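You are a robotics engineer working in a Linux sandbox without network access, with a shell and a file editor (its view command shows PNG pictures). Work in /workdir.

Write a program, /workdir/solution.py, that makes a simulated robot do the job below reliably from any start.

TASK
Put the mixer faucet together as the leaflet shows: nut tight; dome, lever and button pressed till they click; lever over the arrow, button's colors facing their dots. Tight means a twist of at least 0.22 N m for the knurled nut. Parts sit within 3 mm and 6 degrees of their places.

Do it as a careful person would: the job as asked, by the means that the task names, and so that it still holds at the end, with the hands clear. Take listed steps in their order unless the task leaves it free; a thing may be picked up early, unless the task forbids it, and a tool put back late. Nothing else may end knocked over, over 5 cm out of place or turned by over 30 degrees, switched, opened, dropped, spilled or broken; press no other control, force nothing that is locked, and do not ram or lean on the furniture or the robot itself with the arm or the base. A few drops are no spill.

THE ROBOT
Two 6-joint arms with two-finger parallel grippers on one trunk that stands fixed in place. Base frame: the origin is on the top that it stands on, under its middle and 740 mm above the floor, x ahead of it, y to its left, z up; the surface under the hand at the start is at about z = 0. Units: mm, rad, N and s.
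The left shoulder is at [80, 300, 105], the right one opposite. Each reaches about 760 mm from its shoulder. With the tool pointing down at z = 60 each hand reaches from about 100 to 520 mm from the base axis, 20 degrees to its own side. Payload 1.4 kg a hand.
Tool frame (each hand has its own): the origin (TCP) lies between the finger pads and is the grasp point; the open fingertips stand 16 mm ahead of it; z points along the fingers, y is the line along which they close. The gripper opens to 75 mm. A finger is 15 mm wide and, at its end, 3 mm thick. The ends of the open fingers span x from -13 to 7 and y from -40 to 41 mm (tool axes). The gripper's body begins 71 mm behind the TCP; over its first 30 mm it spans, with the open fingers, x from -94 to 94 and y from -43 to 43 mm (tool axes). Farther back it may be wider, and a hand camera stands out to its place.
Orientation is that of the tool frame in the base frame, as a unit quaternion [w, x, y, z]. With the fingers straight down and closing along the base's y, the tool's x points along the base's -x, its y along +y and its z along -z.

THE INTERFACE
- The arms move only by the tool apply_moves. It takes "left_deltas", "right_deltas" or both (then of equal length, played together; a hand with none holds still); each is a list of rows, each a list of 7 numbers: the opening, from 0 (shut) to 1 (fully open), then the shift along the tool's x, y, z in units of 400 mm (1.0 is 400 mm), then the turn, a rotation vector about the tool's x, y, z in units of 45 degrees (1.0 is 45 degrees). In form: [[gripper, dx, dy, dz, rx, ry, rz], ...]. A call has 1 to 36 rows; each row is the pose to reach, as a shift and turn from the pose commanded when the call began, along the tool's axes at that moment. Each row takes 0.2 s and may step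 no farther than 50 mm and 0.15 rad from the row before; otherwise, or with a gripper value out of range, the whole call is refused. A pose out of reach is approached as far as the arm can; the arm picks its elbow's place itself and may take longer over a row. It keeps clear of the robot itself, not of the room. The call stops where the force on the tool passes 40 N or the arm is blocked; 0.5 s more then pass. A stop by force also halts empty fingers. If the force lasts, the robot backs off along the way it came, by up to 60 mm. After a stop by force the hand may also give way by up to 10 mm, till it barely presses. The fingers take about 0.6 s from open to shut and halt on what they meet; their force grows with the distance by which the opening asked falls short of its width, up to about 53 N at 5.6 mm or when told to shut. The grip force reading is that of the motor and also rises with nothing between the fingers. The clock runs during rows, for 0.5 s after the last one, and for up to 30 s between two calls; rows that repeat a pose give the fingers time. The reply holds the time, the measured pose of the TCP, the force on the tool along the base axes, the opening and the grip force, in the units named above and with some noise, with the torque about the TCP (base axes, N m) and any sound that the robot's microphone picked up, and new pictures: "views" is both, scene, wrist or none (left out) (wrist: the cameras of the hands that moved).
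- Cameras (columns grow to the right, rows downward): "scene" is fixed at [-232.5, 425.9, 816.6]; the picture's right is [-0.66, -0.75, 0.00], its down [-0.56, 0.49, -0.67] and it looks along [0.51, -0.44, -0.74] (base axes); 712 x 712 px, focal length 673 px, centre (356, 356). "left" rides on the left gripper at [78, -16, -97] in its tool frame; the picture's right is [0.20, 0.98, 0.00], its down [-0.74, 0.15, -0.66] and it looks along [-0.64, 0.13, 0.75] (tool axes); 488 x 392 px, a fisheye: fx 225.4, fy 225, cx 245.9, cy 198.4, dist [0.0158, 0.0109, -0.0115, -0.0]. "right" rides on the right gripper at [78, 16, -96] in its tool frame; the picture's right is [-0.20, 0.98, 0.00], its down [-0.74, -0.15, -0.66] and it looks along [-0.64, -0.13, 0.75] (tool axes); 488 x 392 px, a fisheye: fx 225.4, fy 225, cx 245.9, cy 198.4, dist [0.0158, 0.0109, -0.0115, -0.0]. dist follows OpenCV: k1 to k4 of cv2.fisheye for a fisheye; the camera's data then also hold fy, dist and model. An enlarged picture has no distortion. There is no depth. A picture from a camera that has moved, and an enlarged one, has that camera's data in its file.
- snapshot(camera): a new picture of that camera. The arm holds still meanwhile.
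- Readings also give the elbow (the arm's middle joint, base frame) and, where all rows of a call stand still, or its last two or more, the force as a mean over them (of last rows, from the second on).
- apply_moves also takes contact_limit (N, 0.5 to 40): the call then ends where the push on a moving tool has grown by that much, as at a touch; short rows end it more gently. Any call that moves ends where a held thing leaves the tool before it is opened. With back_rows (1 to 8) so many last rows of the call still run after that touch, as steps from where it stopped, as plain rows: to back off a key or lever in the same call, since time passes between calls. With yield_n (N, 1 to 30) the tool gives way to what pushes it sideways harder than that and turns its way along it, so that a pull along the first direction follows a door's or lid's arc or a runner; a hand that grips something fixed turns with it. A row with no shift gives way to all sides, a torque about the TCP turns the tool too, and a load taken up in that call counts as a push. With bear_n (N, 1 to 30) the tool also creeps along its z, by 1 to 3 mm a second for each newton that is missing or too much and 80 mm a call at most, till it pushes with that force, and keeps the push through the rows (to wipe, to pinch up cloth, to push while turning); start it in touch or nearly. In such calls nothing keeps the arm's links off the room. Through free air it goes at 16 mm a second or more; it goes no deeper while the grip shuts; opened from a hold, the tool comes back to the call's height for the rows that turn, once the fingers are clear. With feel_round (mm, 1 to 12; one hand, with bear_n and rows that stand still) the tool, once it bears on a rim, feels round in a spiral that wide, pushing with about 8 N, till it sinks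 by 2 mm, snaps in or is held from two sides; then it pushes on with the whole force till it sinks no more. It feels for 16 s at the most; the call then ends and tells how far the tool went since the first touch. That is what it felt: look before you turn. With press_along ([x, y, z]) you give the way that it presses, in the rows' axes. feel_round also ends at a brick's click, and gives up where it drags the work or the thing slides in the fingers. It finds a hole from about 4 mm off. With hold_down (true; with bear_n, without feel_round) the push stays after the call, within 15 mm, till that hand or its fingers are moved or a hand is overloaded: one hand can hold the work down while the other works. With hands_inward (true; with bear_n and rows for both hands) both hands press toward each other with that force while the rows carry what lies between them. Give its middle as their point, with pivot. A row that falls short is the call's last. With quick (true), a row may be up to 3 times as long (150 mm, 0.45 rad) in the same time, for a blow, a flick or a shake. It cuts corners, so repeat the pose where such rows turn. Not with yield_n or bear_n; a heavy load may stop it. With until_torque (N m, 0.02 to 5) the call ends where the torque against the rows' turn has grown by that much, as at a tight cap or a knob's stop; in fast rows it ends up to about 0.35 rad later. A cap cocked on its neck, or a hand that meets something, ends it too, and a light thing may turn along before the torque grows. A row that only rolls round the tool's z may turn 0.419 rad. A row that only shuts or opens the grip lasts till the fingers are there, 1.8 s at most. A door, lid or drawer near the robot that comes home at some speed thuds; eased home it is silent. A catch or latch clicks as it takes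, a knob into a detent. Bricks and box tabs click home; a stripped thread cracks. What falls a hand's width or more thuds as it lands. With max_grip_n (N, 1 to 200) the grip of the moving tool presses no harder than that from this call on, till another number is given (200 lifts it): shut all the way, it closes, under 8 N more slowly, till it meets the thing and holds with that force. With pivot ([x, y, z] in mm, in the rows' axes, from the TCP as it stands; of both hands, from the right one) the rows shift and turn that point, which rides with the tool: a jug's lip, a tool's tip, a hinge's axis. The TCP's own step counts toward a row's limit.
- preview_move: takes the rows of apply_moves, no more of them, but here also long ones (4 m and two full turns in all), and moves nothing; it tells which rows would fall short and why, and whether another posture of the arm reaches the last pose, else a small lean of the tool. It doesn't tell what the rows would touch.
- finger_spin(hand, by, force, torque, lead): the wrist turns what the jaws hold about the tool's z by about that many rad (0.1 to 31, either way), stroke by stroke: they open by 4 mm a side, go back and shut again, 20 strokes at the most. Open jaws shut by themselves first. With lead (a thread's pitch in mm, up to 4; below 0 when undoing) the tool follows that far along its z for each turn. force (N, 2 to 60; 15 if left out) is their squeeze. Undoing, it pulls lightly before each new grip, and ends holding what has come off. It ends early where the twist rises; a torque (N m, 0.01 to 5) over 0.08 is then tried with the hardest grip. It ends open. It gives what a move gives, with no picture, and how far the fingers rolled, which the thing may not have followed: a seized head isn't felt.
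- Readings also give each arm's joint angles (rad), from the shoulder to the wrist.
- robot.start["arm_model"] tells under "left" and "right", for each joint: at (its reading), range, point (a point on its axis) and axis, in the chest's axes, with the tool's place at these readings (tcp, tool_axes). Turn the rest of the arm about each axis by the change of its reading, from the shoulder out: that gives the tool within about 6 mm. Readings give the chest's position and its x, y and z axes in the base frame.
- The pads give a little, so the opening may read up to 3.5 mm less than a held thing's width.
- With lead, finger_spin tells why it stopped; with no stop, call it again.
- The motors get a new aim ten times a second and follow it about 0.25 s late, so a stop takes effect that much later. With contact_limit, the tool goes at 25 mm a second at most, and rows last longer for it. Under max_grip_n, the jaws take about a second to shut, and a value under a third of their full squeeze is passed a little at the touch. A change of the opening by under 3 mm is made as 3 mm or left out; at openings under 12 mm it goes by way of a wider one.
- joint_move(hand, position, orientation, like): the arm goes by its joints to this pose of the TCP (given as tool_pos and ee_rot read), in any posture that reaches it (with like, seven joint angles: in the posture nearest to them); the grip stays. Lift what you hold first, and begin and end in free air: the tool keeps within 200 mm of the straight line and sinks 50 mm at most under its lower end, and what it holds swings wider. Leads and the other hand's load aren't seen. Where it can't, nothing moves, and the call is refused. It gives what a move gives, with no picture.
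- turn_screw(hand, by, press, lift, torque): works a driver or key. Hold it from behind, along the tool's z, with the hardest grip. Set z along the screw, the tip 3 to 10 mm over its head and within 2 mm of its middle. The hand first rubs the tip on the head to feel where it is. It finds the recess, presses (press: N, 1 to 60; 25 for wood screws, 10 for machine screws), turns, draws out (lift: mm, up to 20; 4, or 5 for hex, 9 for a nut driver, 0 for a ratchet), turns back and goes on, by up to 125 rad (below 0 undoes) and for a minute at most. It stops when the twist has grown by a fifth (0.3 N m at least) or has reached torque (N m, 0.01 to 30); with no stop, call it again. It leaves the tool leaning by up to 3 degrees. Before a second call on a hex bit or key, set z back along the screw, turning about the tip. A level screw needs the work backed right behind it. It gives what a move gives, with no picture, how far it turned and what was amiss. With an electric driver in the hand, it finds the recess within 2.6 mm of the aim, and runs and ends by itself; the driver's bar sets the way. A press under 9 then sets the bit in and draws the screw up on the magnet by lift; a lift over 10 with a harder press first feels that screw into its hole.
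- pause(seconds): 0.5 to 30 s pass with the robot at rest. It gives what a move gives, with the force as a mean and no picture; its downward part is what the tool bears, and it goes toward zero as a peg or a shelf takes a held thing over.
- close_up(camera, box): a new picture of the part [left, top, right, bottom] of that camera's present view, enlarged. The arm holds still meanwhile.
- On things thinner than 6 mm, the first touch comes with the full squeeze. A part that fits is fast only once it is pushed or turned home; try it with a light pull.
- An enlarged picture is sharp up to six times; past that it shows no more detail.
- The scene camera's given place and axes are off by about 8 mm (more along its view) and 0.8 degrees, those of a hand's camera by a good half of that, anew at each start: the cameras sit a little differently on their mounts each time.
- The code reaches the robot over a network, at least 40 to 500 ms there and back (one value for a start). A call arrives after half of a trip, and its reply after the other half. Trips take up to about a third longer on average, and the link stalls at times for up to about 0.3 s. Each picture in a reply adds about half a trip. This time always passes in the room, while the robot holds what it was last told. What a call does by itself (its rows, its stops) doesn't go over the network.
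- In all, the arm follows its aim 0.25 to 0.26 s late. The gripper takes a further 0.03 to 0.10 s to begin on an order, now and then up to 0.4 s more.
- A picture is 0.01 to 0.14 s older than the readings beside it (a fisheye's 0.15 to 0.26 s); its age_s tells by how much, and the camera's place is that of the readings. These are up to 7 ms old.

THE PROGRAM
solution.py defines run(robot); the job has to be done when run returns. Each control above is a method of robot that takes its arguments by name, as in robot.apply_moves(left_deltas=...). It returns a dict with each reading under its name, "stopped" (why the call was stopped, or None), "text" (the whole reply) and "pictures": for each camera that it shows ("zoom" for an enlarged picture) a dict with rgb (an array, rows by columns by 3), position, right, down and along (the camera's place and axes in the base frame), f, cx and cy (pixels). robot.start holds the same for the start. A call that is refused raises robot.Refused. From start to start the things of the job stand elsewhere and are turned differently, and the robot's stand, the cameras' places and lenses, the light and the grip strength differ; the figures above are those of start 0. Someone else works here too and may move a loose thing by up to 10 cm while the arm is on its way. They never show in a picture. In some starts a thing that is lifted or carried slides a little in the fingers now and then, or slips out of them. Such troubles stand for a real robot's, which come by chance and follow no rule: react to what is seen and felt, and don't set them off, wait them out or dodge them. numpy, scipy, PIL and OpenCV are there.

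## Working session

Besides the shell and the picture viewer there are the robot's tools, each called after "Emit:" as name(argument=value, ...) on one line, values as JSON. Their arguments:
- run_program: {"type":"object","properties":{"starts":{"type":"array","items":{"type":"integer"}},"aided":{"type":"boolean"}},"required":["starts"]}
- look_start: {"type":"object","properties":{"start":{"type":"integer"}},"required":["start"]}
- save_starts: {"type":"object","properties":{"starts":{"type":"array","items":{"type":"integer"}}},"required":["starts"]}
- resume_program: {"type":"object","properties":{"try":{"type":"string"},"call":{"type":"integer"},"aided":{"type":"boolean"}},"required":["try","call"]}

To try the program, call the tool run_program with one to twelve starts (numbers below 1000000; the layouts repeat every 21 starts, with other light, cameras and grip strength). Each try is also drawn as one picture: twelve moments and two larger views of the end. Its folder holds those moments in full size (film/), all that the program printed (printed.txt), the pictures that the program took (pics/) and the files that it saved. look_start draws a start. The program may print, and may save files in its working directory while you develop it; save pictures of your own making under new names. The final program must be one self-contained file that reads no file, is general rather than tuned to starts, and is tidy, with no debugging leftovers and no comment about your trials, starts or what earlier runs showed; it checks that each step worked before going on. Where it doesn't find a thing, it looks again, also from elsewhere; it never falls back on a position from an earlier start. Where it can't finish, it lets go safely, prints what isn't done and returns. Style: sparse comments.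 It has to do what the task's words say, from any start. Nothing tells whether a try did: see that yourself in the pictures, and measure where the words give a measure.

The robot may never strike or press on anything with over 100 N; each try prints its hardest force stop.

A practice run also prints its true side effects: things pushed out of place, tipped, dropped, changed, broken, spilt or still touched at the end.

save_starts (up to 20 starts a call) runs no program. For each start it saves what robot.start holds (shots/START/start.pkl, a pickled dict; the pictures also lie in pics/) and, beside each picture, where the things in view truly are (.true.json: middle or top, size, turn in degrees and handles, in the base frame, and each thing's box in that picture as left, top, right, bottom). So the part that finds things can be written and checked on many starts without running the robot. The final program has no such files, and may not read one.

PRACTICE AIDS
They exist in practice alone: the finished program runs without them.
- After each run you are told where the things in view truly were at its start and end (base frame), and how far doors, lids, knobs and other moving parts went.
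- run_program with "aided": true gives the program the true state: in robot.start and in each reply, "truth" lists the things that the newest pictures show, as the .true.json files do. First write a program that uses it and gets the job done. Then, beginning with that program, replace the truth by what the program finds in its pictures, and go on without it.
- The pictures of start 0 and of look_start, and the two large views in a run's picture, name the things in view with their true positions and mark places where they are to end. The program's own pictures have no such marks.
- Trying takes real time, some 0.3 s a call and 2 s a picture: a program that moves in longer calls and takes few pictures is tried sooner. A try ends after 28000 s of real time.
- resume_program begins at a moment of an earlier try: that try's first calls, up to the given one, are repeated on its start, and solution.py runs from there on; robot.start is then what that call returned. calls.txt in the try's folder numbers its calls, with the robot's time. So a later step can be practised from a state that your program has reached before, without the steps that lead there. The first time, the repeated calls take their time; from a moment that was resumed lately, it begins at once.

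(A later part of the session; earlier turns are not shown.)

```bash
cd /workdir; cat src/d_arm.py
```

```text
# ---------------------------------------------------------------- the arms

DEBUG = False
LOW = np.array([-2.583, -1.536, 0.035, -1.536, 0.035, -2.059])
HIGH = np.array([3.019, 2.059, 3.054, 1.536, 3.107, 2.059])
WRIST_TO_TCP = np.array([44, 0, 166.3])
SAG = rad([0, 0.06, 0.14, 0.2, 0.75, 0.5])
STIFFNESS = np.array([85, 85, 85, 10, 10, 10])


def links(side, q):
    """The frames of the six joints and of the tool; side is 1 for the left arm, -1 for the right."""
    q = np.moveaxis(q, -1, 0)
    steps = (shift(60, 300 * side, 105) @ turn(0, 0, -side * q[0]),
             shift(20, 0, 0) @ turn(0, q[1], 0),
             shift(0, 0, 264) @ turn(0, q[2] - np.pi / 2, 0),
             shift(245, 0, 60) @ turn(0, q[3] - np.pi / 2, 0),
             shift(0, 0, -74) @ turn(side * (q[4] - np.pi / 2), 0, 0),
             turn(0, 0, side * q[5]),
             np.diag([-1, 1, -1, 1]) @ shift(*WRIST_TO_TCP))
    return np.array(list(itertools.accumulate(steps, np.matmul)))


def joints(side, T):
    """Joint angles for tool poses; nan where the arm is too short."""
    x, y, z = np.moveaxis(at(T, -WRIST_TO_TCP) - [60, 300 * side, 105], -1, 0)
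    azimuth = np.arctan2(y, x)
    R = turn(0, 0, -azimuth) @ T
    pitch = np.arctan2(R[..., 0, 2], -R[..., 2, 2])
    yaw = np.arcsin(np.clip(R[..., 1, 2], -1, 1))
    r, z = np.hypot(x, y) - 20 - 74 * np.sin(pitch), z + 74 * np.cos(pitch)
    c = (264 ** 2 + r * r + z * z - 245 ** 2 - 60 ** 2) / (2 * 264 * np.hypot(r, z))
    upper = np.pi / 2 - np.arctan2(z, r) - np.arccos(np.where(abs(c) < 0.995, c, np.nan))
    fore = np.pi / 2 - np.arctan2(z - 264 * np.cos(upper), r - 264 * np.sin(upper)) + np.arctan2(60, 245)
    back = turn(0, -pitch, 0).swapaxes(-1, -2) @ R
    roll = np.arctan2(back[..., 0, 1], -back[..., 0, 0])
    return vector(-azimuth * side, upper, fore - upper, np.pi - pitch - fore, np.pi / 2 + side * yaw, -side * roll)


def levers(side, frames, point, force):
    """The torque (N m) that a force at a point puts on each joint."""
    axes = np.array([s * F[..., :3, i] for F, i, s in zip(frames, (2, 1, 1, 1, 0, 2), (-side, 1, 1, 1, side, side))])
    return np.moveaxis((np.cross(point - frames[:6, ..., :3, 3], force) * axes).sum(-1), 0, -1) / 1000


def weight(side, q):
    frames = links(side, np.nan_to_num(q))
    masses = ((1, [0, 0, 132], 12), (2, [122, 0, 30], 9), (3, [0, 0, -37], 4), (5, [-5, 0, -60], 10))
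    return sum(levers(side, frames, at(frames[i], p), -m * UP) * (np.arange(6) <= i) for i, p, m in masses)


def room(q):
    """How far the joints are from their stops."""
    return np.nan_to_num(np.minimum(q - LOW, HIGH - q).min(-1), nan=-1.0)


def finger(width, side):
    """Points on both faces of a finger, in the tool's frame."""
    points = []
    for z in (16, 11, 5, -3, -12, -22, -33, -45, -56):
        back, thickness = np.interp(z, [-58, -52, -39, 16], [-96, -80, -58, -6]), np.interp(z, [-55, -10, 16], [24, 7, 3])
        for x in np.linspace(back, 6.5, int((6.5 - back) / (4 + (16 - z) / 7)) + 1):
            points += [(x, side * (width / 2 + y), z) for y in (0, thickness)]
    return np.array(points)


def hand(width, side):
    """Balls (x, y, z, radius) that make up a hand."""
    fingers = np.r_[finger(width, 1), finger(width, -1)]
    palm = [(x, y, -73, 15) for x in np.linspace(-81, -7, 5) for y in np.linspace(-1, 1, 5) * max(28, width / 2 + 9)]
    motor = [(-44, 0, z, 33) for z in (-110, -140, -170, -200)]
    camera = [(x, -16 * side * x / 84, -108, 12) for x in (10, 32, 54)] + [(84, -16 * side, -104, 22)]
    return np.r_[np.c_[fingers, np.zeros(len(fingers))], palm, motor, camera]


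class Arm:
    """One arm. Its poses are true ones in the block's frame: the readings, put right by calibration."""

    def __init__(self, robot, name, sounds):
        self.robot, self.name, self.sounds, self.side = robot, name, sounds, 1 if name == "left" else -1
        self.lens = {k: v for k, v in robot.start["pictures"][name].items() if k != "rgb"}
        self.offsets, self.sag, self.stand = np.zeros(6), SAG, np.eye(4)
        self.read(robot.start)
        self.aim = self.motors.copy()
        self.given_mount = inv(links(self.side, self.motors)[-1]) @ camera_pose(self.lens)
        self.mount = self.given_mount
        self.opening, self.lead, self.load, self.hold = self.width, np.zeros(6), None, None

    def read(self, reply):
        self.reply = reply
        angles = np.delete(reply[self.name + "_joint angles"], 2)
        q = joints(self.side, pose(links(self.side, angles)[-1, :3, :3], reply[self.name + "_tool_pos"]))
        self.motors = q if abs(q - angles).max() < 0.02 else angles
        self.width = reply[self.name + "_grip_width"]
        self.force = np.array(reply[self.name + "_ft_force"])

    def listen(self, reply):
        for line in reply["text"].splitlines():
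            if line.startswith("heard"):
                self.sounds += re.findall("snap|click|pop", line)

    def frames(self, motors):
        return self.stand @ links(self.side, motors + self.offsets + self.sag * weight(self.side, motors))

    def tool_at(self, motors):
        return self.frames(motors)[-1]

    @property
    def tool(self):
        return self.tool_at(self.motors)

    @property
    def carried(self):
        return self.tool @ self.hold

    @property
    def base(self):
        return at(self.stand, [60, 300 * self.side, 0])

    def motors_for(self, T):
        q = joints(self.side, inv(self.stand) @ T) - self.offsets
        return q - self.sag * weight(self.side, q)

    def azimuth(self, point):
        return np.arctan2(point[1] - self.base[1], point[0] - self.base[0])

    def parking(self):
        azimuth = max(0.6 * self.side, np.arcsin(np.clip((WALL + 135 - self.base[1]) / 230, -1, 0.3)))
        return self.motors_for(shift(*self.base) @ turn(0, 0, azimuth) @ shift(230, 0, 240) @ leaning(0, rad(25)))

    def rows(self, aims):
        steps = inv(links(self.side, self.aim)[-1]) @ links(self.side, aims)[-1]
        rows = np.c_[np.full(len(steps), min(self.opening / 75, 1.0)), steps[:, :3, 3] / 400, rotvec(steps) / (np.pi / 4)]
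        return {self.name + "_deltas": rows.tolist()}

    def allows(self, T):
        """Whether the robot, which keeps its hands off its body, lets the tool come down to this pose with a little to spare."""
        nearer = shift(*6 * unit((self.base - T[:3, 3]) * [1, 1, 0])) @ T
        aims = self.motors_for(np.array([raised(T, 35), T, nearer]))
        way = np.linspace(self.aim, aims[0], 7)[1:-1]
        way[:, 2] = np.minimum(way[:, 2], 1.7)
        try:
            text = self.robot.preview_move(**self.rows(np.r_[way, aims[room(aims) > 0]]))["text"]
        except self.robot.Refused:
            return True
        return not re.search("row [678]: [^;]*body", text)

    def play(self, aims, **options):
        """Runs through joint aims. Gives why the robot stopped, or None."""
        aims = np.array(aims)
        for i in range(0, len(aims), 36):
            try:
                self.read(self.robot.apply_moves(**self.rows(aims[i:i + 36]), **options))
            except self.robot.Refused as refusal:
                raise Trouble(f"the {self.name} arm refused a move: {refusal}") from refusal
            self.aim = aims[i:i + 36][-1]
            self.listen(self.reply)
            if self.load and self.width < self.load.width - 7:
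                part = self.unload()
                part.lose()
                self.slacken()
                raise Trouble(f"the {part.name} slipped out")
            if self.reply["stopped"]:
                self.slacken()
                break
        return self.reply["stopped"]

    def slacken(self):
        self.aim, self.lead = self.motors.copy(), np.zeros(6)

    def unload(self):
        part, self.load.pose, self.load = self.load, self.carried, None
        return part

    def go(self, aims):
        """A move through free air."""
        stop = self.play(aims)
        if stop:
            raise Trouble(f"the {self.name} arm stopped: {stop}")
        self.aim = np.clip(self.aim, self.motors - 0.03, self.motors + 0.03)
        self.lead = self.aim - self.motors

    def grip(self, opening, **options):
        self.opening = opening
        return self.play([self.aim] * 2, **options)

    def trace(self, poses, push=0.0, **options):
        """Runs through tool poses, allowing for the joints' friction and bearing down with this force."""
        poses = np.reshape(poses, (-1, 4, 4))
        q = self.motors_for(poses)
        if room(q).min() < 0:
            raise Trouble(f"out of the {self.name} arm's reach")
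        path = [self.aim]
        for aim in q + self.lead + levers(self.side, self.frames(q), poses[:, :3, 3], -push * UP) / STIFFNESS:
            path += self.swing(path[-1], aim)
        return self.play(path[1:] + path[-1:], **options)

    def creep(self, T):
        """A step that also makes up for what the last one fell short."""
        if self.trace(T):
            raise Trouble(f"the {self.name} hand met something")
        self.lead = np.clip(self.aim - self.motors, -0.04, 0.04)

    def descend(self, T, point, tolerance):
        """Brings a point of the tool down to its place in ever shorter steps, so that the joints do not reverse."""
        tries = 4
        for _ in range(24):
            miss = at(self.tool, point) - at(T, point)
            centred = norm(miss[:2]) < tolerance
            if DEBUG: print("     ", miss, self.force)
            if miss[2] < tolerance:
                tries -= 1
                if centred or not tries:
                    return miss
            self.creep(raised(T, max(0.55 * miss[2] - (tolerance if centred else 0.2), min(miss[2] - 0.2, 0))))
        raise Trouble(f"the {self.name} hand does not get down")

    def rise(self, height):
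        """Straight up, as far as the arm reaches."""
        aims = self.motors_for(between(self.tool, raised(self.tool, height), 10))
        path = [self.aim]
        for aim in itertools.takewhile(lambda q: room(q) > 0, aims):
            path += self.swing(path[-1], aim)
        self.go(path)

    def swing(self, a, b):
        """Joint aims from a to b, in steps that a row may take."""
        for n in itertools.count(int(abs(b - a).max() / 0.1) + 1):
            aims = a + np.outer(0.5 - 0.5 * np.cos(np.linspace(0, np.pi, n + 1)), b - a)
            tools = links(self.side, aims)[-1]
            steps = inv(tools[:-1]) @ tools[1:]
            if norm(steps[:, :3, 3], axis=1).max() < 40 and norm(rotvec(steps), axis=1).max() < 0.13:
                return list(aims[1:])

    def fisheye(self, C):
        r = np.maximum(np.hypot(C[..., 0], C[..., 1]), 1e-9)
        a = np.arctan2(r, C[..., 2])
        a = a * np.polyval([*self.lens["dist"][::-1], 1], np.minimum(a * a, 2))
        return C[..., :2] * (a / r)[..., None] * [self.lens["f"], self.lens["fy"]] + [self.lens["cx"], self.lens["cy"]]

    def look(self, points, margin=6):
        """An enlarged picture that holds these points."""
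        uv = self.fisheye(at(inv(self.tool @ self.mount), points))
        low = np.clip(uv.min(0) - margin, [30, 0], [420, 300])
        high = np.clip(uv.max(0) + margin, low + 30, [458, 340])
        reply = self.robot.close_up(camera=self.name, box=[int(v) for v in (*low, *high)])
        self.listen(reply)
        picture = reply["pictures"]["zoom"]
        motors = joints(self.side, camera_pose(picture) @ inv(self.given_mount))
        self.motors = motors if np.isfinite(motors).all() else self.motors
        view = View(picture, self.tool @ self.mount)
        view.motors = self.motors
        for side in (1, -1):
            view.blank(at(self.tool, finger(self.width - 2, side) * [1.05, 1.03, 1.05]))
        return view

    def calibrate(self, views, blocks):
        """Fits joint offsets, sag, camera mount and stand to the block's poses in these views."""
        motors, cameras = np.array([v.motors for v in views]), inv(blocks) @ np.array([v.camera for v in views])
        spread = np.r_[[0.015] * 3, [0.04] * 3, [0.007] * 3, [4] * 3, [0.03] * 3, [20] * 3, SAG * 0.4 + 1e-5]
        stand, base = self.stand, self.base

        def misses(x):
            self.offsets, self.mount = x[:6], self.given_mount @ twist(x[6:12])
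            self.stand, self.sag = about(base, twist(x[12:18])) @ stand, SAG + x[18:]
            D = inv(cameras) @ self.tool_at(motors) @ self.mount
            return np.r_[D[:, :3, 3].ravel(), 250 * rotvec(D).ravel(), 0.5 * x / spread]

        x = least_squares(misses, np.zeros(len(spread)), x_scale=spread, loss="soft_l1").x
        return np.sqrt(np.mean(misses(x)[:3 * len(motors)] ** 2))
```

```bash
cd /workdir; cat src/e_cell.py
```

```text
# ---------------------------------------------------------------- planning

LIFT, MARGIN = 70.0, 22.0
RISES = np.array([0, 12, 35, LIFT])
UNSEEN = 130.0  # how high a thing that is not yet found may stand


def grasps(part):
    """Tool poses in the part's frame, and what speaks against each. A round part gets those of one azimuth only."""
    height, dislike, lean = np.array([(*grip, lean) for grip in part.grips.items() for lean in rad(range(-34, 80, 7))]).T
    poses = fingertips(0, lean, 8 * lean - 6.5 * np.sign(lean), height)
    dislike += ((lean - rad(20)) / rad(25)) ** 2
    if part.fallen and part.waists:
        waist, lean = np.reshape(np.meshgrid(part.waists, rad(range(-180, 180, 8))), (2, -1))
        poses, dislike = shift(0, 0, waist) @ leaning(0, lean) @ shift(0, 0, min(part.width / 4, 6) - 16), 0 * lean
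    azimuths = rad(range(0, 360, 10) if part.keyed else [0])
    poses = (shift(part.grip_x, 0, 0) @ turn(0, 0, azimuths)[:, None] @ poses).reshape(-1, 4, 4)
    balls = hand(part.width + 4, 0)
    free = (part.shape.distance(at(poses, balls[:, :3]), balls[:, 3] + 5) - balls[:, 3]).min(1) > 0.5
    return poses[free], np.tile(dislike, len(azimuths))[free]


def spread(edges, places):
    """Least costs of getting to each place and each hold, from given costs at places. Edges: by arm, place and grasp."""
    for _ in range(4):
        holds = (places[:, None] + edges).min(1, keepdims=True)
        places = np.minimum(places, (holds + edges).min((0, 2)))
    return places[:, None], holds


class Cell:
    """What stands where, and how the arms get round it."""

    def __init__(self, arms):
        self.arms, self.parts, self.trays = arms, kit(), []
        self.block = Thing("block", BLOCK, np.eye(4))
        self.dice = np.random.default_rng(0)

    def other(self, arm):
        return self.arms[arm is self.arms[0]]

    def things(self, skip=None):
        held = [arm.load for arm in self.arms]
        return [self.block] + self.trays + [p for p in self.parts if p.pose is not None and p not in held and p is not skip]

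    def floor(self, points):
        inside = [(abs(at(inv(tray.pose), points) - tray.shape.middle) < tray.shape.half)[..., :2].all(-1) for tray in self.trays]
        return FLOOR * np.any(inside + [np.zeros(points.shape[:-1], bool)], axis=0)

    def distances(self, arm, points, radii, skip=None, parked=True):
        """Least distances of sets of balls to the leaflet's zone, the robot, each thing and the wall."""
        other = self.other(arm)
        frames = other.frames(other.parking() if parked and not other.load else other.motors)
        solids = [(LEAFLET_ZONE, np.eye(4)), (MAST, arm.stand), (PLINTH, shift(*arm.base)), (PLINTH, shift(*other.base)),
                  (UPPER_ARM, frames[1]), (FOREARM, frames[2]), (HAND, frames[-1])]
        solids += [(thing.shape, thing.pose) for thing in self.things(skip)]
        return np.stack([shape.gap(T, points, radii) for shape, T in solids] + [(points[..., 1] - radii - WALL).min(-1)], -1)

    def gaps(self, arm, motors, opening, skip=None, parked=True):
        """As distances, for the arm and its load; then to its own upper arm and to the table. The fingers close on skip."""
        frames, balls = arm.frames(motors), hand(opening, arm.side)
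        if skip:
            closed = hand(skip.width, arm.side)
            balls = np.r_[balls, closed[closed[:, 2] > -40]]
        if arm.load and arm.load is not skip:
            balls = np.r_[balls, np.pad(at(arm.hold, arm.load.shape.skin), ((0, 0), (0, 1)))]
        points, radii = at(frames[-1], balls[:, :3]), balls[:, 3]
        links_ = np.concatenate([at(frames[2], np.linspace([0, 0, 30], [245, 0, 60], 5)), frames[4][..., None, :3, 3]], -2)
        rest = self.distances(arm, np.concatenate([points, links_], -2), np.r_[radii, [42] * 6], skip, parked)
        ground = FLOOR if all(part.pose is not None for part in self.parts) else UNSEEN
        height = points[..., 2] - radii - ground + np.interp(balls[:, 2], [-30, 16], [0, 12])
        return np.concatenate([rest, vector(UPPER_ARM.gap(frames[1], points, radii), height.min(-1))], -1)

    def strain(self, arm, part, poses, grips, rises):
        """What the floor and the arm's reach have against grasps on the part in these poses; inf if they rule one out."""
        tools = poses @ grips
        floor = np.minimum(at(poses, part.shape.skin)[..., 2].min(-1), FLOOR + 1)
        corners = [(x, side * part.width / 2, z) for x, z in ((-6, 16), (6, 16), (-96, -58), (100, -88)) for side in (1, -1)]
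        ok = at(tools, corners)[..., 2].min(-1) > floor - 1
        slack = np.zeros(ok.shape)
        if ok.any():
            slack[ok] = room(arm.motors_for(raised(tools[ok][:, None], rises[[0, -1]]))).min(-1)
        return np.where(slack > 0.06, 1.5 * np.exp((0.06 - slack) / 0.1) + 4 * tools[..., 2, 1] ** 2, np.inf)

    def risk(self, arm, part, poses, grips, rises):
        """What the things around have against each pair of a pose and a grasp, with the hand coming from above."""
        motors = np.nan_to_num(arm.motors_for(raised((poses @ grips)[:, None], rises)))
        balls = hand(part.opening, arm.side)
        own = part.shape.gap(poses[:, None], at(arm.tool_at(motors), balls[:, :3]), balls[:, 3])
        gaps = np.c_[self.gaps(arm, motors, part.opening, part).min(1), own.min(1)]
        risk = 6 * np.exp(-np.maximum(gaps[:, 1:], 0) / 2.2).sum(1) + np.maximum(10 - gaps[:, 0], 0) / 12
        return np.where(gaps[:, 1:].min(1) > 0.5, risk, np.inf)

    def effort(self, arm, part, poses, grips):
        """Strain and risk together, by pose and grasp."""
        cost = self.strain(arm, part, poses[:, None], grips, RISES)
        pairs = np.argwhere(np.isfinite(cost))
        for first in range(0, len(pairs), 400):
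            p, g = pairs[first:first + 400].T
            cost[p, g] += self.risk(arm, part, poses[p], grips[g], RISES)
        return cost

    def choose(self, part, poses, grips, dislike):
        """The arm and grasp that suit the part in all these poses, or None."""
        costs = [self.effort(arm, part, poses, grips).max(0) + dislike + norm(arm.base - part.pose[:3, 3]) / 200
                 + self.dice.uniform(0, 0.2, len(grips)) for arm in self.arms]
        index, grip = np.unravel_index(np.argmin(costs), np.shape(costs))
        return (self.arms[index], grips[grip]) if np.isfinite(costs).any() else None

    def free_spots(self, part, attitude):
        """Poses in which the part could be set down."""
        grid = np.stack(np.meshgrid(np.arange(-170, 70, 15), np.arange(-420, 421, 15), [0]), -1).reshape(-1, 3)
        grid = grid[self.distances(self.arms[0], grid[:, None] + 9 * UP, np.array([40]), part).min(-1) > 5]
        wishes = np.array([part.pose[:3, 3], [-125, 0, 0], [-40, 140, 0], [-40, -140, 0]])
        spots = grid[np.unique(norm(grid[:, None] - wishes, axis=-1).argmin(0))]
        yaws = rad(range(0, 360, 20) if part.keyed or tilt(attitude) > 0.1 else [0])
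        poses = part.resting(*spots.T[:2, :, None], yaws, self.floor(spots)[:, None], attitude).reshape(-1, 4, 4)
        poses = poses[self.distances(self.arms[0], at(poses, part.shape.skin), np.zeros(1), part).min(-1) > 12]
        return poses[np.ptp(self.floor(at(poses, part.shape.skin)), axis=1) == 0]

    def way_out(self, ring):
        """For a ring that is hemmed in so that fingers fit on no two sides: its poses on a way into the open. Else None."""
        angles = rad(np.arange(0, 360, 10))
        ways, skin = vector(np.cos(angles), np.sin(angles), 0), ring.points()
        sides = ring.middle() * [1, 1, 0] + (ring.width / 2 + 8) * ways + (skin[:, 2].min() + 6) * UP
        gaps = self.distances(self.arms[0], sides[:, None], np.zeros(1), ring)[:, 1:].min(1)
        if gaps.reshape(2, -1).min(0).max() > 7:
            return None
        paths = shift(*(ways[:, None] * np.linspace(0, 40, 6)[:, None]).T).swapaxes(0, 1) @ ring.pose
        gaps = self.distances(self.arms[0], at(paths, ring.shape.skin), np.zeros(1), ring)[..., 1:].min(-1)
        gains = gaps[:, 1:].min(1) + gaps[:, -1] - 2 * gaps[:, 0]
        return paths[gains.argmax()] if gains.max() > 5 else None

    def ways_up(self, part):
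        """Poses that take a fallen part toward standing, and what speaks against each. It tips the rest of the way when let go."""
        rests, options = part.rests[:1], [(0, 0), (12, 0), (24, 0)]
        if tilt(part.pose) > rad(125):
            sides = [rest for rest in part.rests if abs(rest[2, 2]) < 0.3]
            rests, options = (sides, options) if sides else (rests, [(62, 25), (62, 45), (70, 12), (70, 30)])
        poses, penalties = [], []
        for rest, (tip, fall) in itertools.product(rests, options):
            axis = unit(np.cross(part.pose[2, :3], rest[2, :3]) + [1e-6, 0, 0])
            poses.append(raised(self.free_spots(part, rest @ turn(*rad(tip) * axis)), fall))
            penalties += [tip / 8 + fall / 20] * len(poses[-1])
        return np.concatenate(poses), np.array(penalties)

    def plan(self, part, targets, penalties, above):
        """Gives the arm and grasp that move the part, and its next pose: one of the targets, or a stop on the way; or nothing."""
        plans = []
        for roundabout, (rank, spare) in itertools.product((False, True), enumerate(SPARES)):
            part.opening = part.width + spare
            stops = self.free_spots(part, pose(part.pose[:3, :3], 0) if part.fallen else part.rests[0]) if roundabout else targets[:0]
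            cost, *plan = self.cheapest(part, targets, penalties, above, stops)
            plans.append((cost + 2.5 * rank, part.opening, plan))
            self.cost, part.opening, plan = min(plans, key=lambda p: p[0])
            if self.cost < 8:
                break
        return plan

    def cheapest(self, part, targets, penalties, above, stops):
        """Searches the graph of places and holds. The risk of a link is worked out only once it lies on a promising way."""
        grips, dislike = grasps(part)
        holders = [arm for arm in self.arms if arm.load]
        if holders:
            grips, dislike = np.r_[[inv(holders[0].hold)], grips], np.r_[0, dislike]
        places = np.r_[[part.pose], targets, stops][:, None] @ turn(0, 0, rad([0] if part.keyed else range(0, 360, 10)))
        rises = np.array([RISES] + [[0, 15, above / 2, above]] * len(targets) + [RISES] * len(stops))
        start, end = np.full((2, len(places)), np.inf)
        start[0], end[1:len(targets) + 1] = 0, penalties
        # Links are indexed by arm, place, the round part's turn about its axis, and grasp.
        cost = np.array([[self.strain(arm, part, poses[:, None], grips, heights) for poses, heights in zip(places, rises)] for arm in self.arms])
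        cost += (dislike + 1) / 2 + self.dice.uniform(0, 0.02, cost.shape)
        for T in part.failed_grasps:
            cost[:, 0] += 5 * np.exp(-(norm(rotvec(inv(T) @ places[0][:, None] @ grips), axis=-1) / 0.3) ** 2)
        known, refusals = np.isinf(cost), 0
        if holders:
            cost[:, 0], known[:, 0] = np.inf, True
            cost[self.arms.index(holders[0]), 0, 0, 0] = 0
        while True:
            (to_place, to_hold), (from_place, from_hold) = (spread(cost.min(2), ends) for ends in (start, end))
            if np.isinf(from_place[0, 0]):
                return (np.inf,)
            through = cost + np.minimum(to_place + from_hold, to_hold + from_place)[:, :, None]
            through[:, 0] -= 2
            links_ = np.argwhere(~known & (through < from_place[0, 0] + 1))
            links_ = links_[np.argsort(through[tuple(links_.T)])[:400]]
            if len(links_) and through[tuple(links_[0])] < from_place[0, 0] + 1e-6:
                for a, arm in enumerate(self.arms):
                    _, p, t, g = links_[links_[:, 0] == a].T
                    if len(p):
                        cost[a, p, t, g] += self.risk(arm, part, places[p, t], grips[g], rises[p])
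                known[tuple(links_.T)] = True
                continue
            way, p = [], 0
            while from_place[p, 0] < end[p] and len(way) < 8:
                a, t, g = np.unravel_index((cost[:, p] + from_hold).argmin(), cost[:, p].shape)
                way.append((a, p, t, g))
                p, t = np.unravel_index((cost[a, :, :, g] + from_place).argmin(), cost[a, :, :, g].shape)
                way.append((a, p, t, g))
            refused = [(a, p, t, g) for a, p, t, g in way[len(holders):]
                       if refusals < 60 and not self.arms[a].allows(places[p, t] @ grips[g])]
            if not refused:
                (a, _, spin, g), (_, p, t, _) = way[:2]
                relabel = inv(part.pose) @ places[0, spin]
                return from_place[0, 0], self.arms[a], relabel @ grips[g], places[p, t] @ inv(relabel)
            cost[refused[0]], refusals = np.inf, refusals + 1

    def viewpoint(self, arm, point, distance, elevation, radius, skip=None):
        """What speaks against the best place for looking at a point, and its joint angles."""
        azimuth, lean, roll, up, across, far = self.dice.uniform([-2.6, -0.6, -0.5, 0.42, -0.3, 0.95], [2.6, 1.2, 0.5, 0.62, 0.3, 1.4], (2500, 6)).T
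        cameras = leaning(arm.azimuth(point) + azimuth, lean) @ turn(roll, 0, 0) @ arm.mount
        ways = (cameras[:, :3, :3] @ unit(vector(across, -up, 1))[..., None])[..., 0]
        cameras[:, :3, 3] = point - ways * (distance * far)[:, None]
        motors = arm.motors_for(cameras @ inv(arm.mount))
        cost = 4 * abs(np.arcsin(-ways[:, 2]) - elevation) + 4 * (far - 1) + 0.25 * norm(motors - arm.motors, axis=1) + abs(across)
        best = np.argsort(np.where(room(motors) > 0.1, cost, np.inf))[:250]
        best = best[room(motors[best]) > 0.1]
        if not len(best):
            return np.inf, None
        along = np.linspace(0.1, 0.8, 15)
        rays = cameras[best, None, :3, 3] + ways[best, None] * (distance * far[best, None] * along)[..., None]
        sight = np.minimum(self.distances(arm, rays, radius * along, skip)[:, 1:].min(1),
                           UPPER_ARM.gap(arm.frames(motors[best])[1], rays, radius * along))
        cost = cost[best] + np.maximum(-sight, 0) / radius * 4 + np.where(self.gaps(arm, motors[best], arm.opening).min(1) > MARGIN, 0, np.inf)
        return cost.min(), motors[best[cost.argmin()]]

    def route(self, arm, goal):
        """Joint angles to pass on the way to the goal."""
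        if room(goal) < 0:
            raise Trouble(f"out of the {arm.name} arm's reach")
        opening = max(arm.opening, arm.width)
        ends = np.array([arm.motors, goal])
        end_gaps, end_tools = self.gaps(arm, ends, opening, parked=False), arm.tool_at(ends)
        lifts = np.clip(arm.motors_for(raised(end_tools[:, None], np.array([30, 75]))), LOW + 0.05, HIGH - 0.05)

        def clear(a, b):
            motors = np.linspace(a, b, int(norm((b - a) * [40, 40, 30, 20, 20, 10])) + 3)
            away = norm(arm.tool_at(motors)[:, None, :3, 3] - end_tools[:, :3, 3], axis=-1)
            need = np.minimum((end_gaps - 3 + 0.1 * away[..., None]).min(1), margin)
            return (self.gaps(arm, motors, opening, parked=False) >= need).all()

        for margin in (MARGIN, MARGIN / 2, 4):
            starts, goals = ([end] + [q for q in high if room(q) > 0 and clear(end, q)] for end, high in zip(ends, lifts))
            for a, b in itertools.product(starts, goals):
                if clear(a, b):
                    return [a, b, goal]
            share, spread = self.dice.uniform(-0.15, 1.15, (2, 600, 1)).clip(0, 1)
            vias = a + share * (b - a) + spread * (self.dice.normal(size=(600, 6)) * 0.4 + [0, -0.4, -0.1, 0, 0, 0])
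            vias = vias[room(vias) > 0.1]
            vias = vias[self.gaps(arm, vias, opening, parked=False).min(1) > margin + 5]
            early, late = [], []
            for via in vias[np.argsort(norm((vias[:, None] - ends) * [2, 2, 2, 1, 1, 0.5], axis=-1).sum(1))][:80]:
                leaves, arrives = clear(a, via), clear(via, b)
                if leaves and arrives:
                    return [a, via, b, goal]
                early += [via] * int(leaves)
                late += [via] * int(arrives)
            for first, second in itertools.product(early[:8], late[:8]):
                if clear(first, second):
                    return [a, first, second, b, goal]
        raise Trouble(f"the {arm.name} arm finds no way")
```

```bash
cd /workdir; sed -n 1,290p src/f_job.py
```

```text
# ---------------------------------------------------------------- the job

TILES = [(30, -400), (-140, -400), (-140, -210), (30, -210), (-140, 0), (30, 210), (-140, 210), (-140, 400), (30, 400)]
TWIST, PITCH = 0.35, 2.0


class Job:
    def __init__(self, robot):
        self.robot, self.sounds = robot, []
        self.arms = [Arm(robot, name, self.sounds) for name in ("left", "right")]
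        self.cell = Cell(self.arms)
        self.parts, self.block = self.cell.parts, self.cell.block
        self.granite, self.views, self.done = None, [], []

    # ---- getting about

    def travel(self, arm, goal):
        """Moves an arm to joint angles, with the other one out of the way."""
        other = self.cell.other(arm)
        if not other.load and abs(other.motors - other.parking()).max() > 0.1:
            self.move(other, other.parking())
        self.move(arm, goal)

    def move(self, arm, goal):
        aims, last = [arm.aim], arm.motors
        for stop in self.cell.route(arm, goal):
            if abs(stop - last).max() > 1e-6:
                aims, last = aims + arm.swing(aims[-1], stop) + [stop], stop
        arm.go(aims[1:] + [goal])

    def turn_to(self, point, radius, distance, elevation, arms=None, skip=None):
        """Brings the camera that is best placed to bear on a point, and gives its arm."""
        options = [(*self.cell.viewpoint(arm, point, distance, elevation, radius, skip), arm) for arm in arms or self.arms]
        cost, motors, arm = min(options, key=lambda option: option[0])
        if not np.isfinite(cost):
            raise NoView("no camera gets a view")
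        self.travel(arm, motors)
        return arm

    def look_at(self, point, radius, *where):
        return self.turn_to(point, radius, *where).look(point + radius * np.r_[np.eye(3), -np.eye(3)])

    # ---- finding things

    def find_block(self):
        """Lays the world frame on the block. Till it is found, the arms keep well away from the table's far sides."""
        stand = shift(-260, -90, 0)
        for arm in self.arms:
            arm.stand = stand
        picture = self.robot.start["pictures"]["scene"]
        views = itertools.chain([View(picture, stand @ camera_pose(picture))],
                                (self.look_at(vector(20, y, 0), 160, 360, rad(60), self.arms[:1]) for y in (-120, 0, -240, -60, -180)))
        for view in views:
            T = spot_block(view)
            if T is not None:
                for arm in self.arms:
                    arm.stand = inv(level(T)) @ stand
                return
        raise Trouble("the faucet block is not found")

    def calibrate(self):
        shots = []
        for arm in self.arms:
            for motors in self.postures(arm):
                self.travel(arm, motors)
                view = arm.look(SLAB_CORNERS, 20)
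                T = spot_block(view)
                if T is not None:
                    shots.append((arm, view, fit([view], BLOCK, T, [0.3] * 3 + [40] * 3, (6, 4, 3, 2, 1.5, 1, 1))[0]))
        self.granite = Granite([view for _, view, _ in shots], [T for *_, T in shots])
        shots = [(arm, view, self.granite.track(view, T)) for arm, view, T in shots]
        for arm in self.arms:
            own = [(view, T) for owner, view, T in shots if owner is arm and T is not None]
            if len(own) < 6:
                raise Trouble(f"the {arm.name} camera does not see the block well enough")
            print(f"{arm.name} arm calibrated to {arm.calibrate(*zip(*own)):.1f} mm")

    def postures(self, arm):
        """Unlike postures in which the camera sees the block."""
        x, y, z, azimuth, lean, roll = self.cell.dice.uniform([-170, -80, 170, -1.9, -0.6, -0.5], [30, 240, 280, 1.9, 0.8, 0.5], (8000, 6)).T
        tools = shift(x, arm.side * y, z) @ leaning(arm.azimuth([0, 0]) + azimuth, lean) @ turn(roll, 0, 0)
        motors, eyes = arm.motors_for(tools), at(tools, arm.mount[:3, 3])
        uv = arm.fisheye(at(inv(tools @ arm.mount), MARKS))
        motors = motors[(room(motors) > 0.08) & ((uv > [90, 35]) & (uv < [400, 150])).all((1, 2))
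                        & (eyes[:, 2] > 0.6 * norm(eyes, axis=1)) & (eyes[:, 0] < -20)]
        gaps = self.cell.gaps(arm, motors, arm.opening)
        motors = motors[np.delete(gaps, [4, 5, 6], 1).min(1) > MARGIN]
        chosen = [motors[norm(motors - motors.mean(0), axis=1).argmin()]]
        while len(chosen) < 11:
            chosen.append(motors[norm((motors[:, None] - chosen) * [2, 2, 2, 2, 1.5, 1], axis=-1).min(1).argmax()])
        return chosen[:1] + sorted(chosen[1:], key=lambda q: q[5])

    def overview(self, x, y):
        view = self.look_at(vector(x, y, 10), 160, 330, rad(62))
        view.blank(at(self.block.pose, BLOCK.skin[BLOCK.skin[:, 2] < SLAB + 1]))
        return view

    def survey(self):
        self.views = []
        for x, y in TILES:
            with contextlib.suppress(NoView):
                self.views.append(self.overview(x, y))
        self.cell.trays = spot_trays(self.views)
        note_trays(self)

    def sightings(self, part, views):
        known = [thing for thing in self.cell.things() if thing not in self.cell.trays]
        found = [sighting for view in views for sighting in sightings(view, part, known, self.cell.dice)]
        return [poses for _, poses in sorted(found, key=lambda sighting: -sighting[0])]

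    def find(self, part):
        """Looks closely wherever the wide views hint at the part; takes new ones if that fails."""
        part.lose()
        for attempt in range(4):
            if attempt or not self.views:
                self.survey()
            elif part.last_seen is not None:
                self.views = [self.overview(*at(part.last_seen, part.shape.middle)[:2])]
            tried = []
            for poses in self.sightings(part, self.views):
                point = at(poses[0], part.shape.middle)
                if len(tried) < 4 and all(norm(point - other) > 30 for other in tried):
                    tried.append(point)
                    with contextlib.suppress(NoView):
                        if self.identify(part, point):
                            return
            if part.last_seen is not None and self.inspect(part):
                return
        raise Missing(f"the {part.name} is not found")

    def identify(self, part, point):
        view = self.look_at(point, norm(part.shape.half) + 25, 260, rad(65 if part.shape is CARTRIDGE else 50))
        for poses in self.sightings(part, [view])[:2]:
            poses = self.cell.dice.choice(poses, 3000)
            propped = poses @ about(part.shape.middle, twist((self.cell.dice.normal(size=(3000, 6)) * [0.25, 0.25, 0.25, 3, 3, 3]).T))
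            T, score = self.weigh(part, [view], poses, [0.08, 0.08, 0.1, 2.5, 2.5, 4], propped)
            score = (score + view.rate(part.shape, T[None], 1.2)[0]) / 2
            note("find", part, view, T, score)
            if score > part.clear:
                part.pose = lug_turn(view, T) if part.shape is CARTRIDGE else T
                return True
        return False

    def sharpen(self, part, views, guesses, doubt):
        """The part's pose near the guesses, and how well the views bear it out."""
        first = np.reshape(guesses, (-1, 4, 4))[0]
        screens = [thing for thing in self.cell.things(part) if norm(thing.middle() - first[:3, 3]) < 200]
        T, score = refine(views, part.shape, guesses, doubt, screens=screens)
        if part.shape is BUTTON and tilt(T) < FALLEN:
            return button_turn(views, T), score
        return T if part.keyed and part.shape is not BUTTON else T @ turn(0, 0, -heading(inv(first) @ T)), score

    def weigh(self, part, views, expected, doubt, *unexpected):
        """As sharpen; a pose from one of the unexpected sets is taken only if it fits clearly better."""
        T, score = self.sharpen(part, views, expected, doubt)
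        rivals = [self.sharpen(part, views, poses, [0.06, 0.06, 0.09, 1.5, 1.5, 1.5]) for poses in unexpected]
        other, better = max(rivals, key=lambda result: result[1], default=(T, score))
        if rivals: print("   weigh", round(score, 2), [round(s, 2) for _, s in rivals], (inv(T) @ other)[:3, 3], np.degrees(rotvec(inv(T) @ other)))
        return (other, better) if better > score + 0.06 else (T, score)

    def sight_block(self, arm):
        """The block's pose as the arm now sees it. Follows the block if it has been moved."""
        view = arm.look(at(self.block.pose, SLAB_CORNERS), 10)
        T = self.granite.track(view, self.block.pose)
        if T is None:
            T = spot_block(view)
            T = None if T is None else self.granite.track(view, T)
        if T is None:
            return self.block.pose
        change = level(T) @ inv(self.block.pose)
        if norm(at(change, at(self.block.pose, SLAB_CORNERS)) - at(self.block.pose, SLAB_CORNERS), axis=1).max() > 6:
            for thing in [self.block] + self.done:
                thing.pose = change @ thing.pose
            raise Trouble("the block has moved")
        return T

    def inspect(self, part):
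        """Measures where a part sits on the faucet, from more sides if it is not plainly in its seat; False if it is not there."""
        dice, views, results = self.cell.dice, [], []
        last = part.last_seen if part.pose is None else part.pose
        seat = at_height(self.block.pose, part.seat) @ turn(0, 0, heading(inv(self.block.pose) @ last))
        highest = np.clip(last[2, 3], part.seat + 6, part.entry) + 6 - part.seat
        lift = dice.uniform(0, highest, 3000)
        x, y, roll, pitch, yaw = dice.normal(size=(5, 3000))
        home = raised(seat, lift / highest * (1 + (part.drop + 2) * part.loose)) @ turn(0, 0, 0.1 * yaw)
        high = raised(seat, lift) @ turn(*[roll, pitch] * (0.015 + lift / 150), 0.1 * yaw)
        cocked = shift(2 * x, 2 * y, lift) @ seat @ about(part.shape.middle * UP, turn(0.35 * roll, 0.35 * pitch, 0.3 * yaw))
        size = norm(part.shape.half)
        for elevation in rad([50, 60, 40] if part.shape is BUTTON else [32, 42, 25]):
            arm = self.turn_to(at(seat, part.shape.middle), size, 170 + size, elevation, skip=part)
            T = self.sight_block(arm)
            views.append(arm.look(np.r_[at(seat, part.shape.skin), at(raised(seat, highest), part.shape.skin)], 12))
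            views[-1].camera = self.block.pose @ inv(T) @ views[-1].camera
            T, score = self.weigh(part, views, home, [0.025, 0.025, 0.05, 0.6, 0.6, 1.5], high, cocked)
            note("seat", part, views[-1], T, score)
            if score > 0.47 and T[2, 3] > part.seat - 2:
                results.append(T)
                if score > 0.57 and self.seated(part, T):
                    break
        if results:
            part.pose = results[-1]
        return bool(results)

    def on_faucet(self, T):
        return norm((T - self.block.pose)[:2, 3]) < 12 and T[2, 3] > SLAB - 5

    def seated(self, part, T):
        return self.on_faucet(T) and T[2, 3] < part.seat + 2 + (part.drop + 2) * part.loose and tilt(T) < rad(5 + 3 * part.loose)

    def askew(self, part):
        return heading(inv(self.block.pose) @ part.pose)

    # ---- handling

    def targets(self, part):
        """The poses that a part should get to next, what speaks against each, and the height from which it comes."""
        if part.fallen:
            return *self.cell.ways_up(part), LIFT
        yaws = rad(range(-90, 91, 15) if part.shape is SPOUT else [0])
        lowest = part.seat + part.drop
        return at_height(self.block.pose, lowest) @ turn(0, 0, yaws), (yaws != 0) + abs(yaws) / 2, self.top() + 20 - lowest

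    def top(self):
        return max(thing.points()[:, 2].max() for thing in [self.block] + self.done if thing.shape is not SPOUT)

    def take(self, arm, part, grasp):
        """Closes the fingers on a part, looking at it again and again on the way down."""
        arm.opening = part.opening
        self.travel(arm, arm.motors_for(raised(part.pose @ grasp, LIFT)))
        for heights in ((35,), (20, 12), ()):
            view = arm.look(part.core(part.pose), 12)
            flipped = [part.pose @ about(BUTTON.middle, turn(np.pi, 0, 0))] * (part.shape is BUTTON and not self.on_faucet(part.pose))
            T, score = self.weigh(part, [view], part.pose, [0.03, 0.03, 0.1, 4, 4, 2], *flipped)
            note("pre", part, view, T, score)
            if score < 0.5:
                part.lose()
                raise Trouble(f"the {part.name} is no longer there")
            reversed_, part.pose = tilt(inv(part.pose) @ T) > np.pi / 2, T
            if reversed_:
                raise Trouble(f"the {part.name} lies the other way round")
            for height in heights:
                arm.creep(raised(T @ grasp, height))
        part.failed_grasps.append(T @ grasp)
        miss = arm.descend(T @ grasp, [0, 0, 12], 1.0)
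        arm.grip(0, max_grip_n=200)
        print("  grasp miss", miss, "width", arm.width, arm.force)
        if not -4 < arm.width - part.width < 1.8:
            part.lose()
            raise Trouble(f"the fingers missed the {part.name}")
        part.failed_grasps.pop()
        arm.load, arm.hold = part, inv(arm.tool) @ T

    def release(self, arm):
        part = arm.unload()
        arm.grip(part.opening - 2)
        self.withdraw(arm)

    def withdraw(self, arm):
        """Lifts a hand, with its load or with open fingers, clear of what lies under it."""
        if not arm.load and arm.opening == 0:
            arm.grip(arm.width + 8)
        low = (arm.carried if arm.load else arm.tool @ shift(0, 0, 16))[:3, 3]
        near = norm((low - self.block.pose[:3, 3])[:2]) < 60
        height = (self.top() + 25 if near else LIFT + 15) - low[2]
        if height > 5:
            arm.rise(height)

    def check_hold(self, arm):
        """Measures how the part lies in the fingers, and gives how far it has moved there."""
        part, guess = arm.load, arm.carried
        view = arm.look(part.core(guess), 16)
        x, z, pitch, yaw = (self.cell.dice.normal(size=(2500, 4)) * [6, 6, 0.15, 0.25 * part.keyed]).T
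        slips = arm.tool @ shift(x, 0, z) @ about([0, 0, 10], turn(0, pitch, 0)) @ arm.hold @ turn(0, 0, yaw)
        T, score = self.weigh(part, [view], guess, [0.04] * 3 + [1.2] * 3, slips)
        note("hand", part, view, T, score)
        print("   moved in hand", (inv(guess) @ T)[:3, 3], np.degrees(rotvec(inv(guess) @ T)))
        arm.hold = inv(arm.tool) @ T
        return norm(at(T, part.shape.skin) - at(guess, part.shape.skin), axis=1).max()

    def move_part(self, part):
        """Takes a part to the faucet, or to a stop on the way."""
        targets, penalties, above = self.targets(part)
        plan = self.cell.plan(part, targets, penalties, above)
        if not plan:
            for arm in self.arms:
                self.put_aside(arm)
            part.lose()
            raise Trouble(f"no hand can move the {part.name}")
        arm, grasp, goal = plan
        print(part.name, arm.name, round(self.cell.cost, 1), "spare", part.opening - part.width, "h", at(grasp, [0, 0, 16])[2].round(), pp(goal), "lean", np.degrees(np.arcsin(-grasp[2, 0])).round())
```

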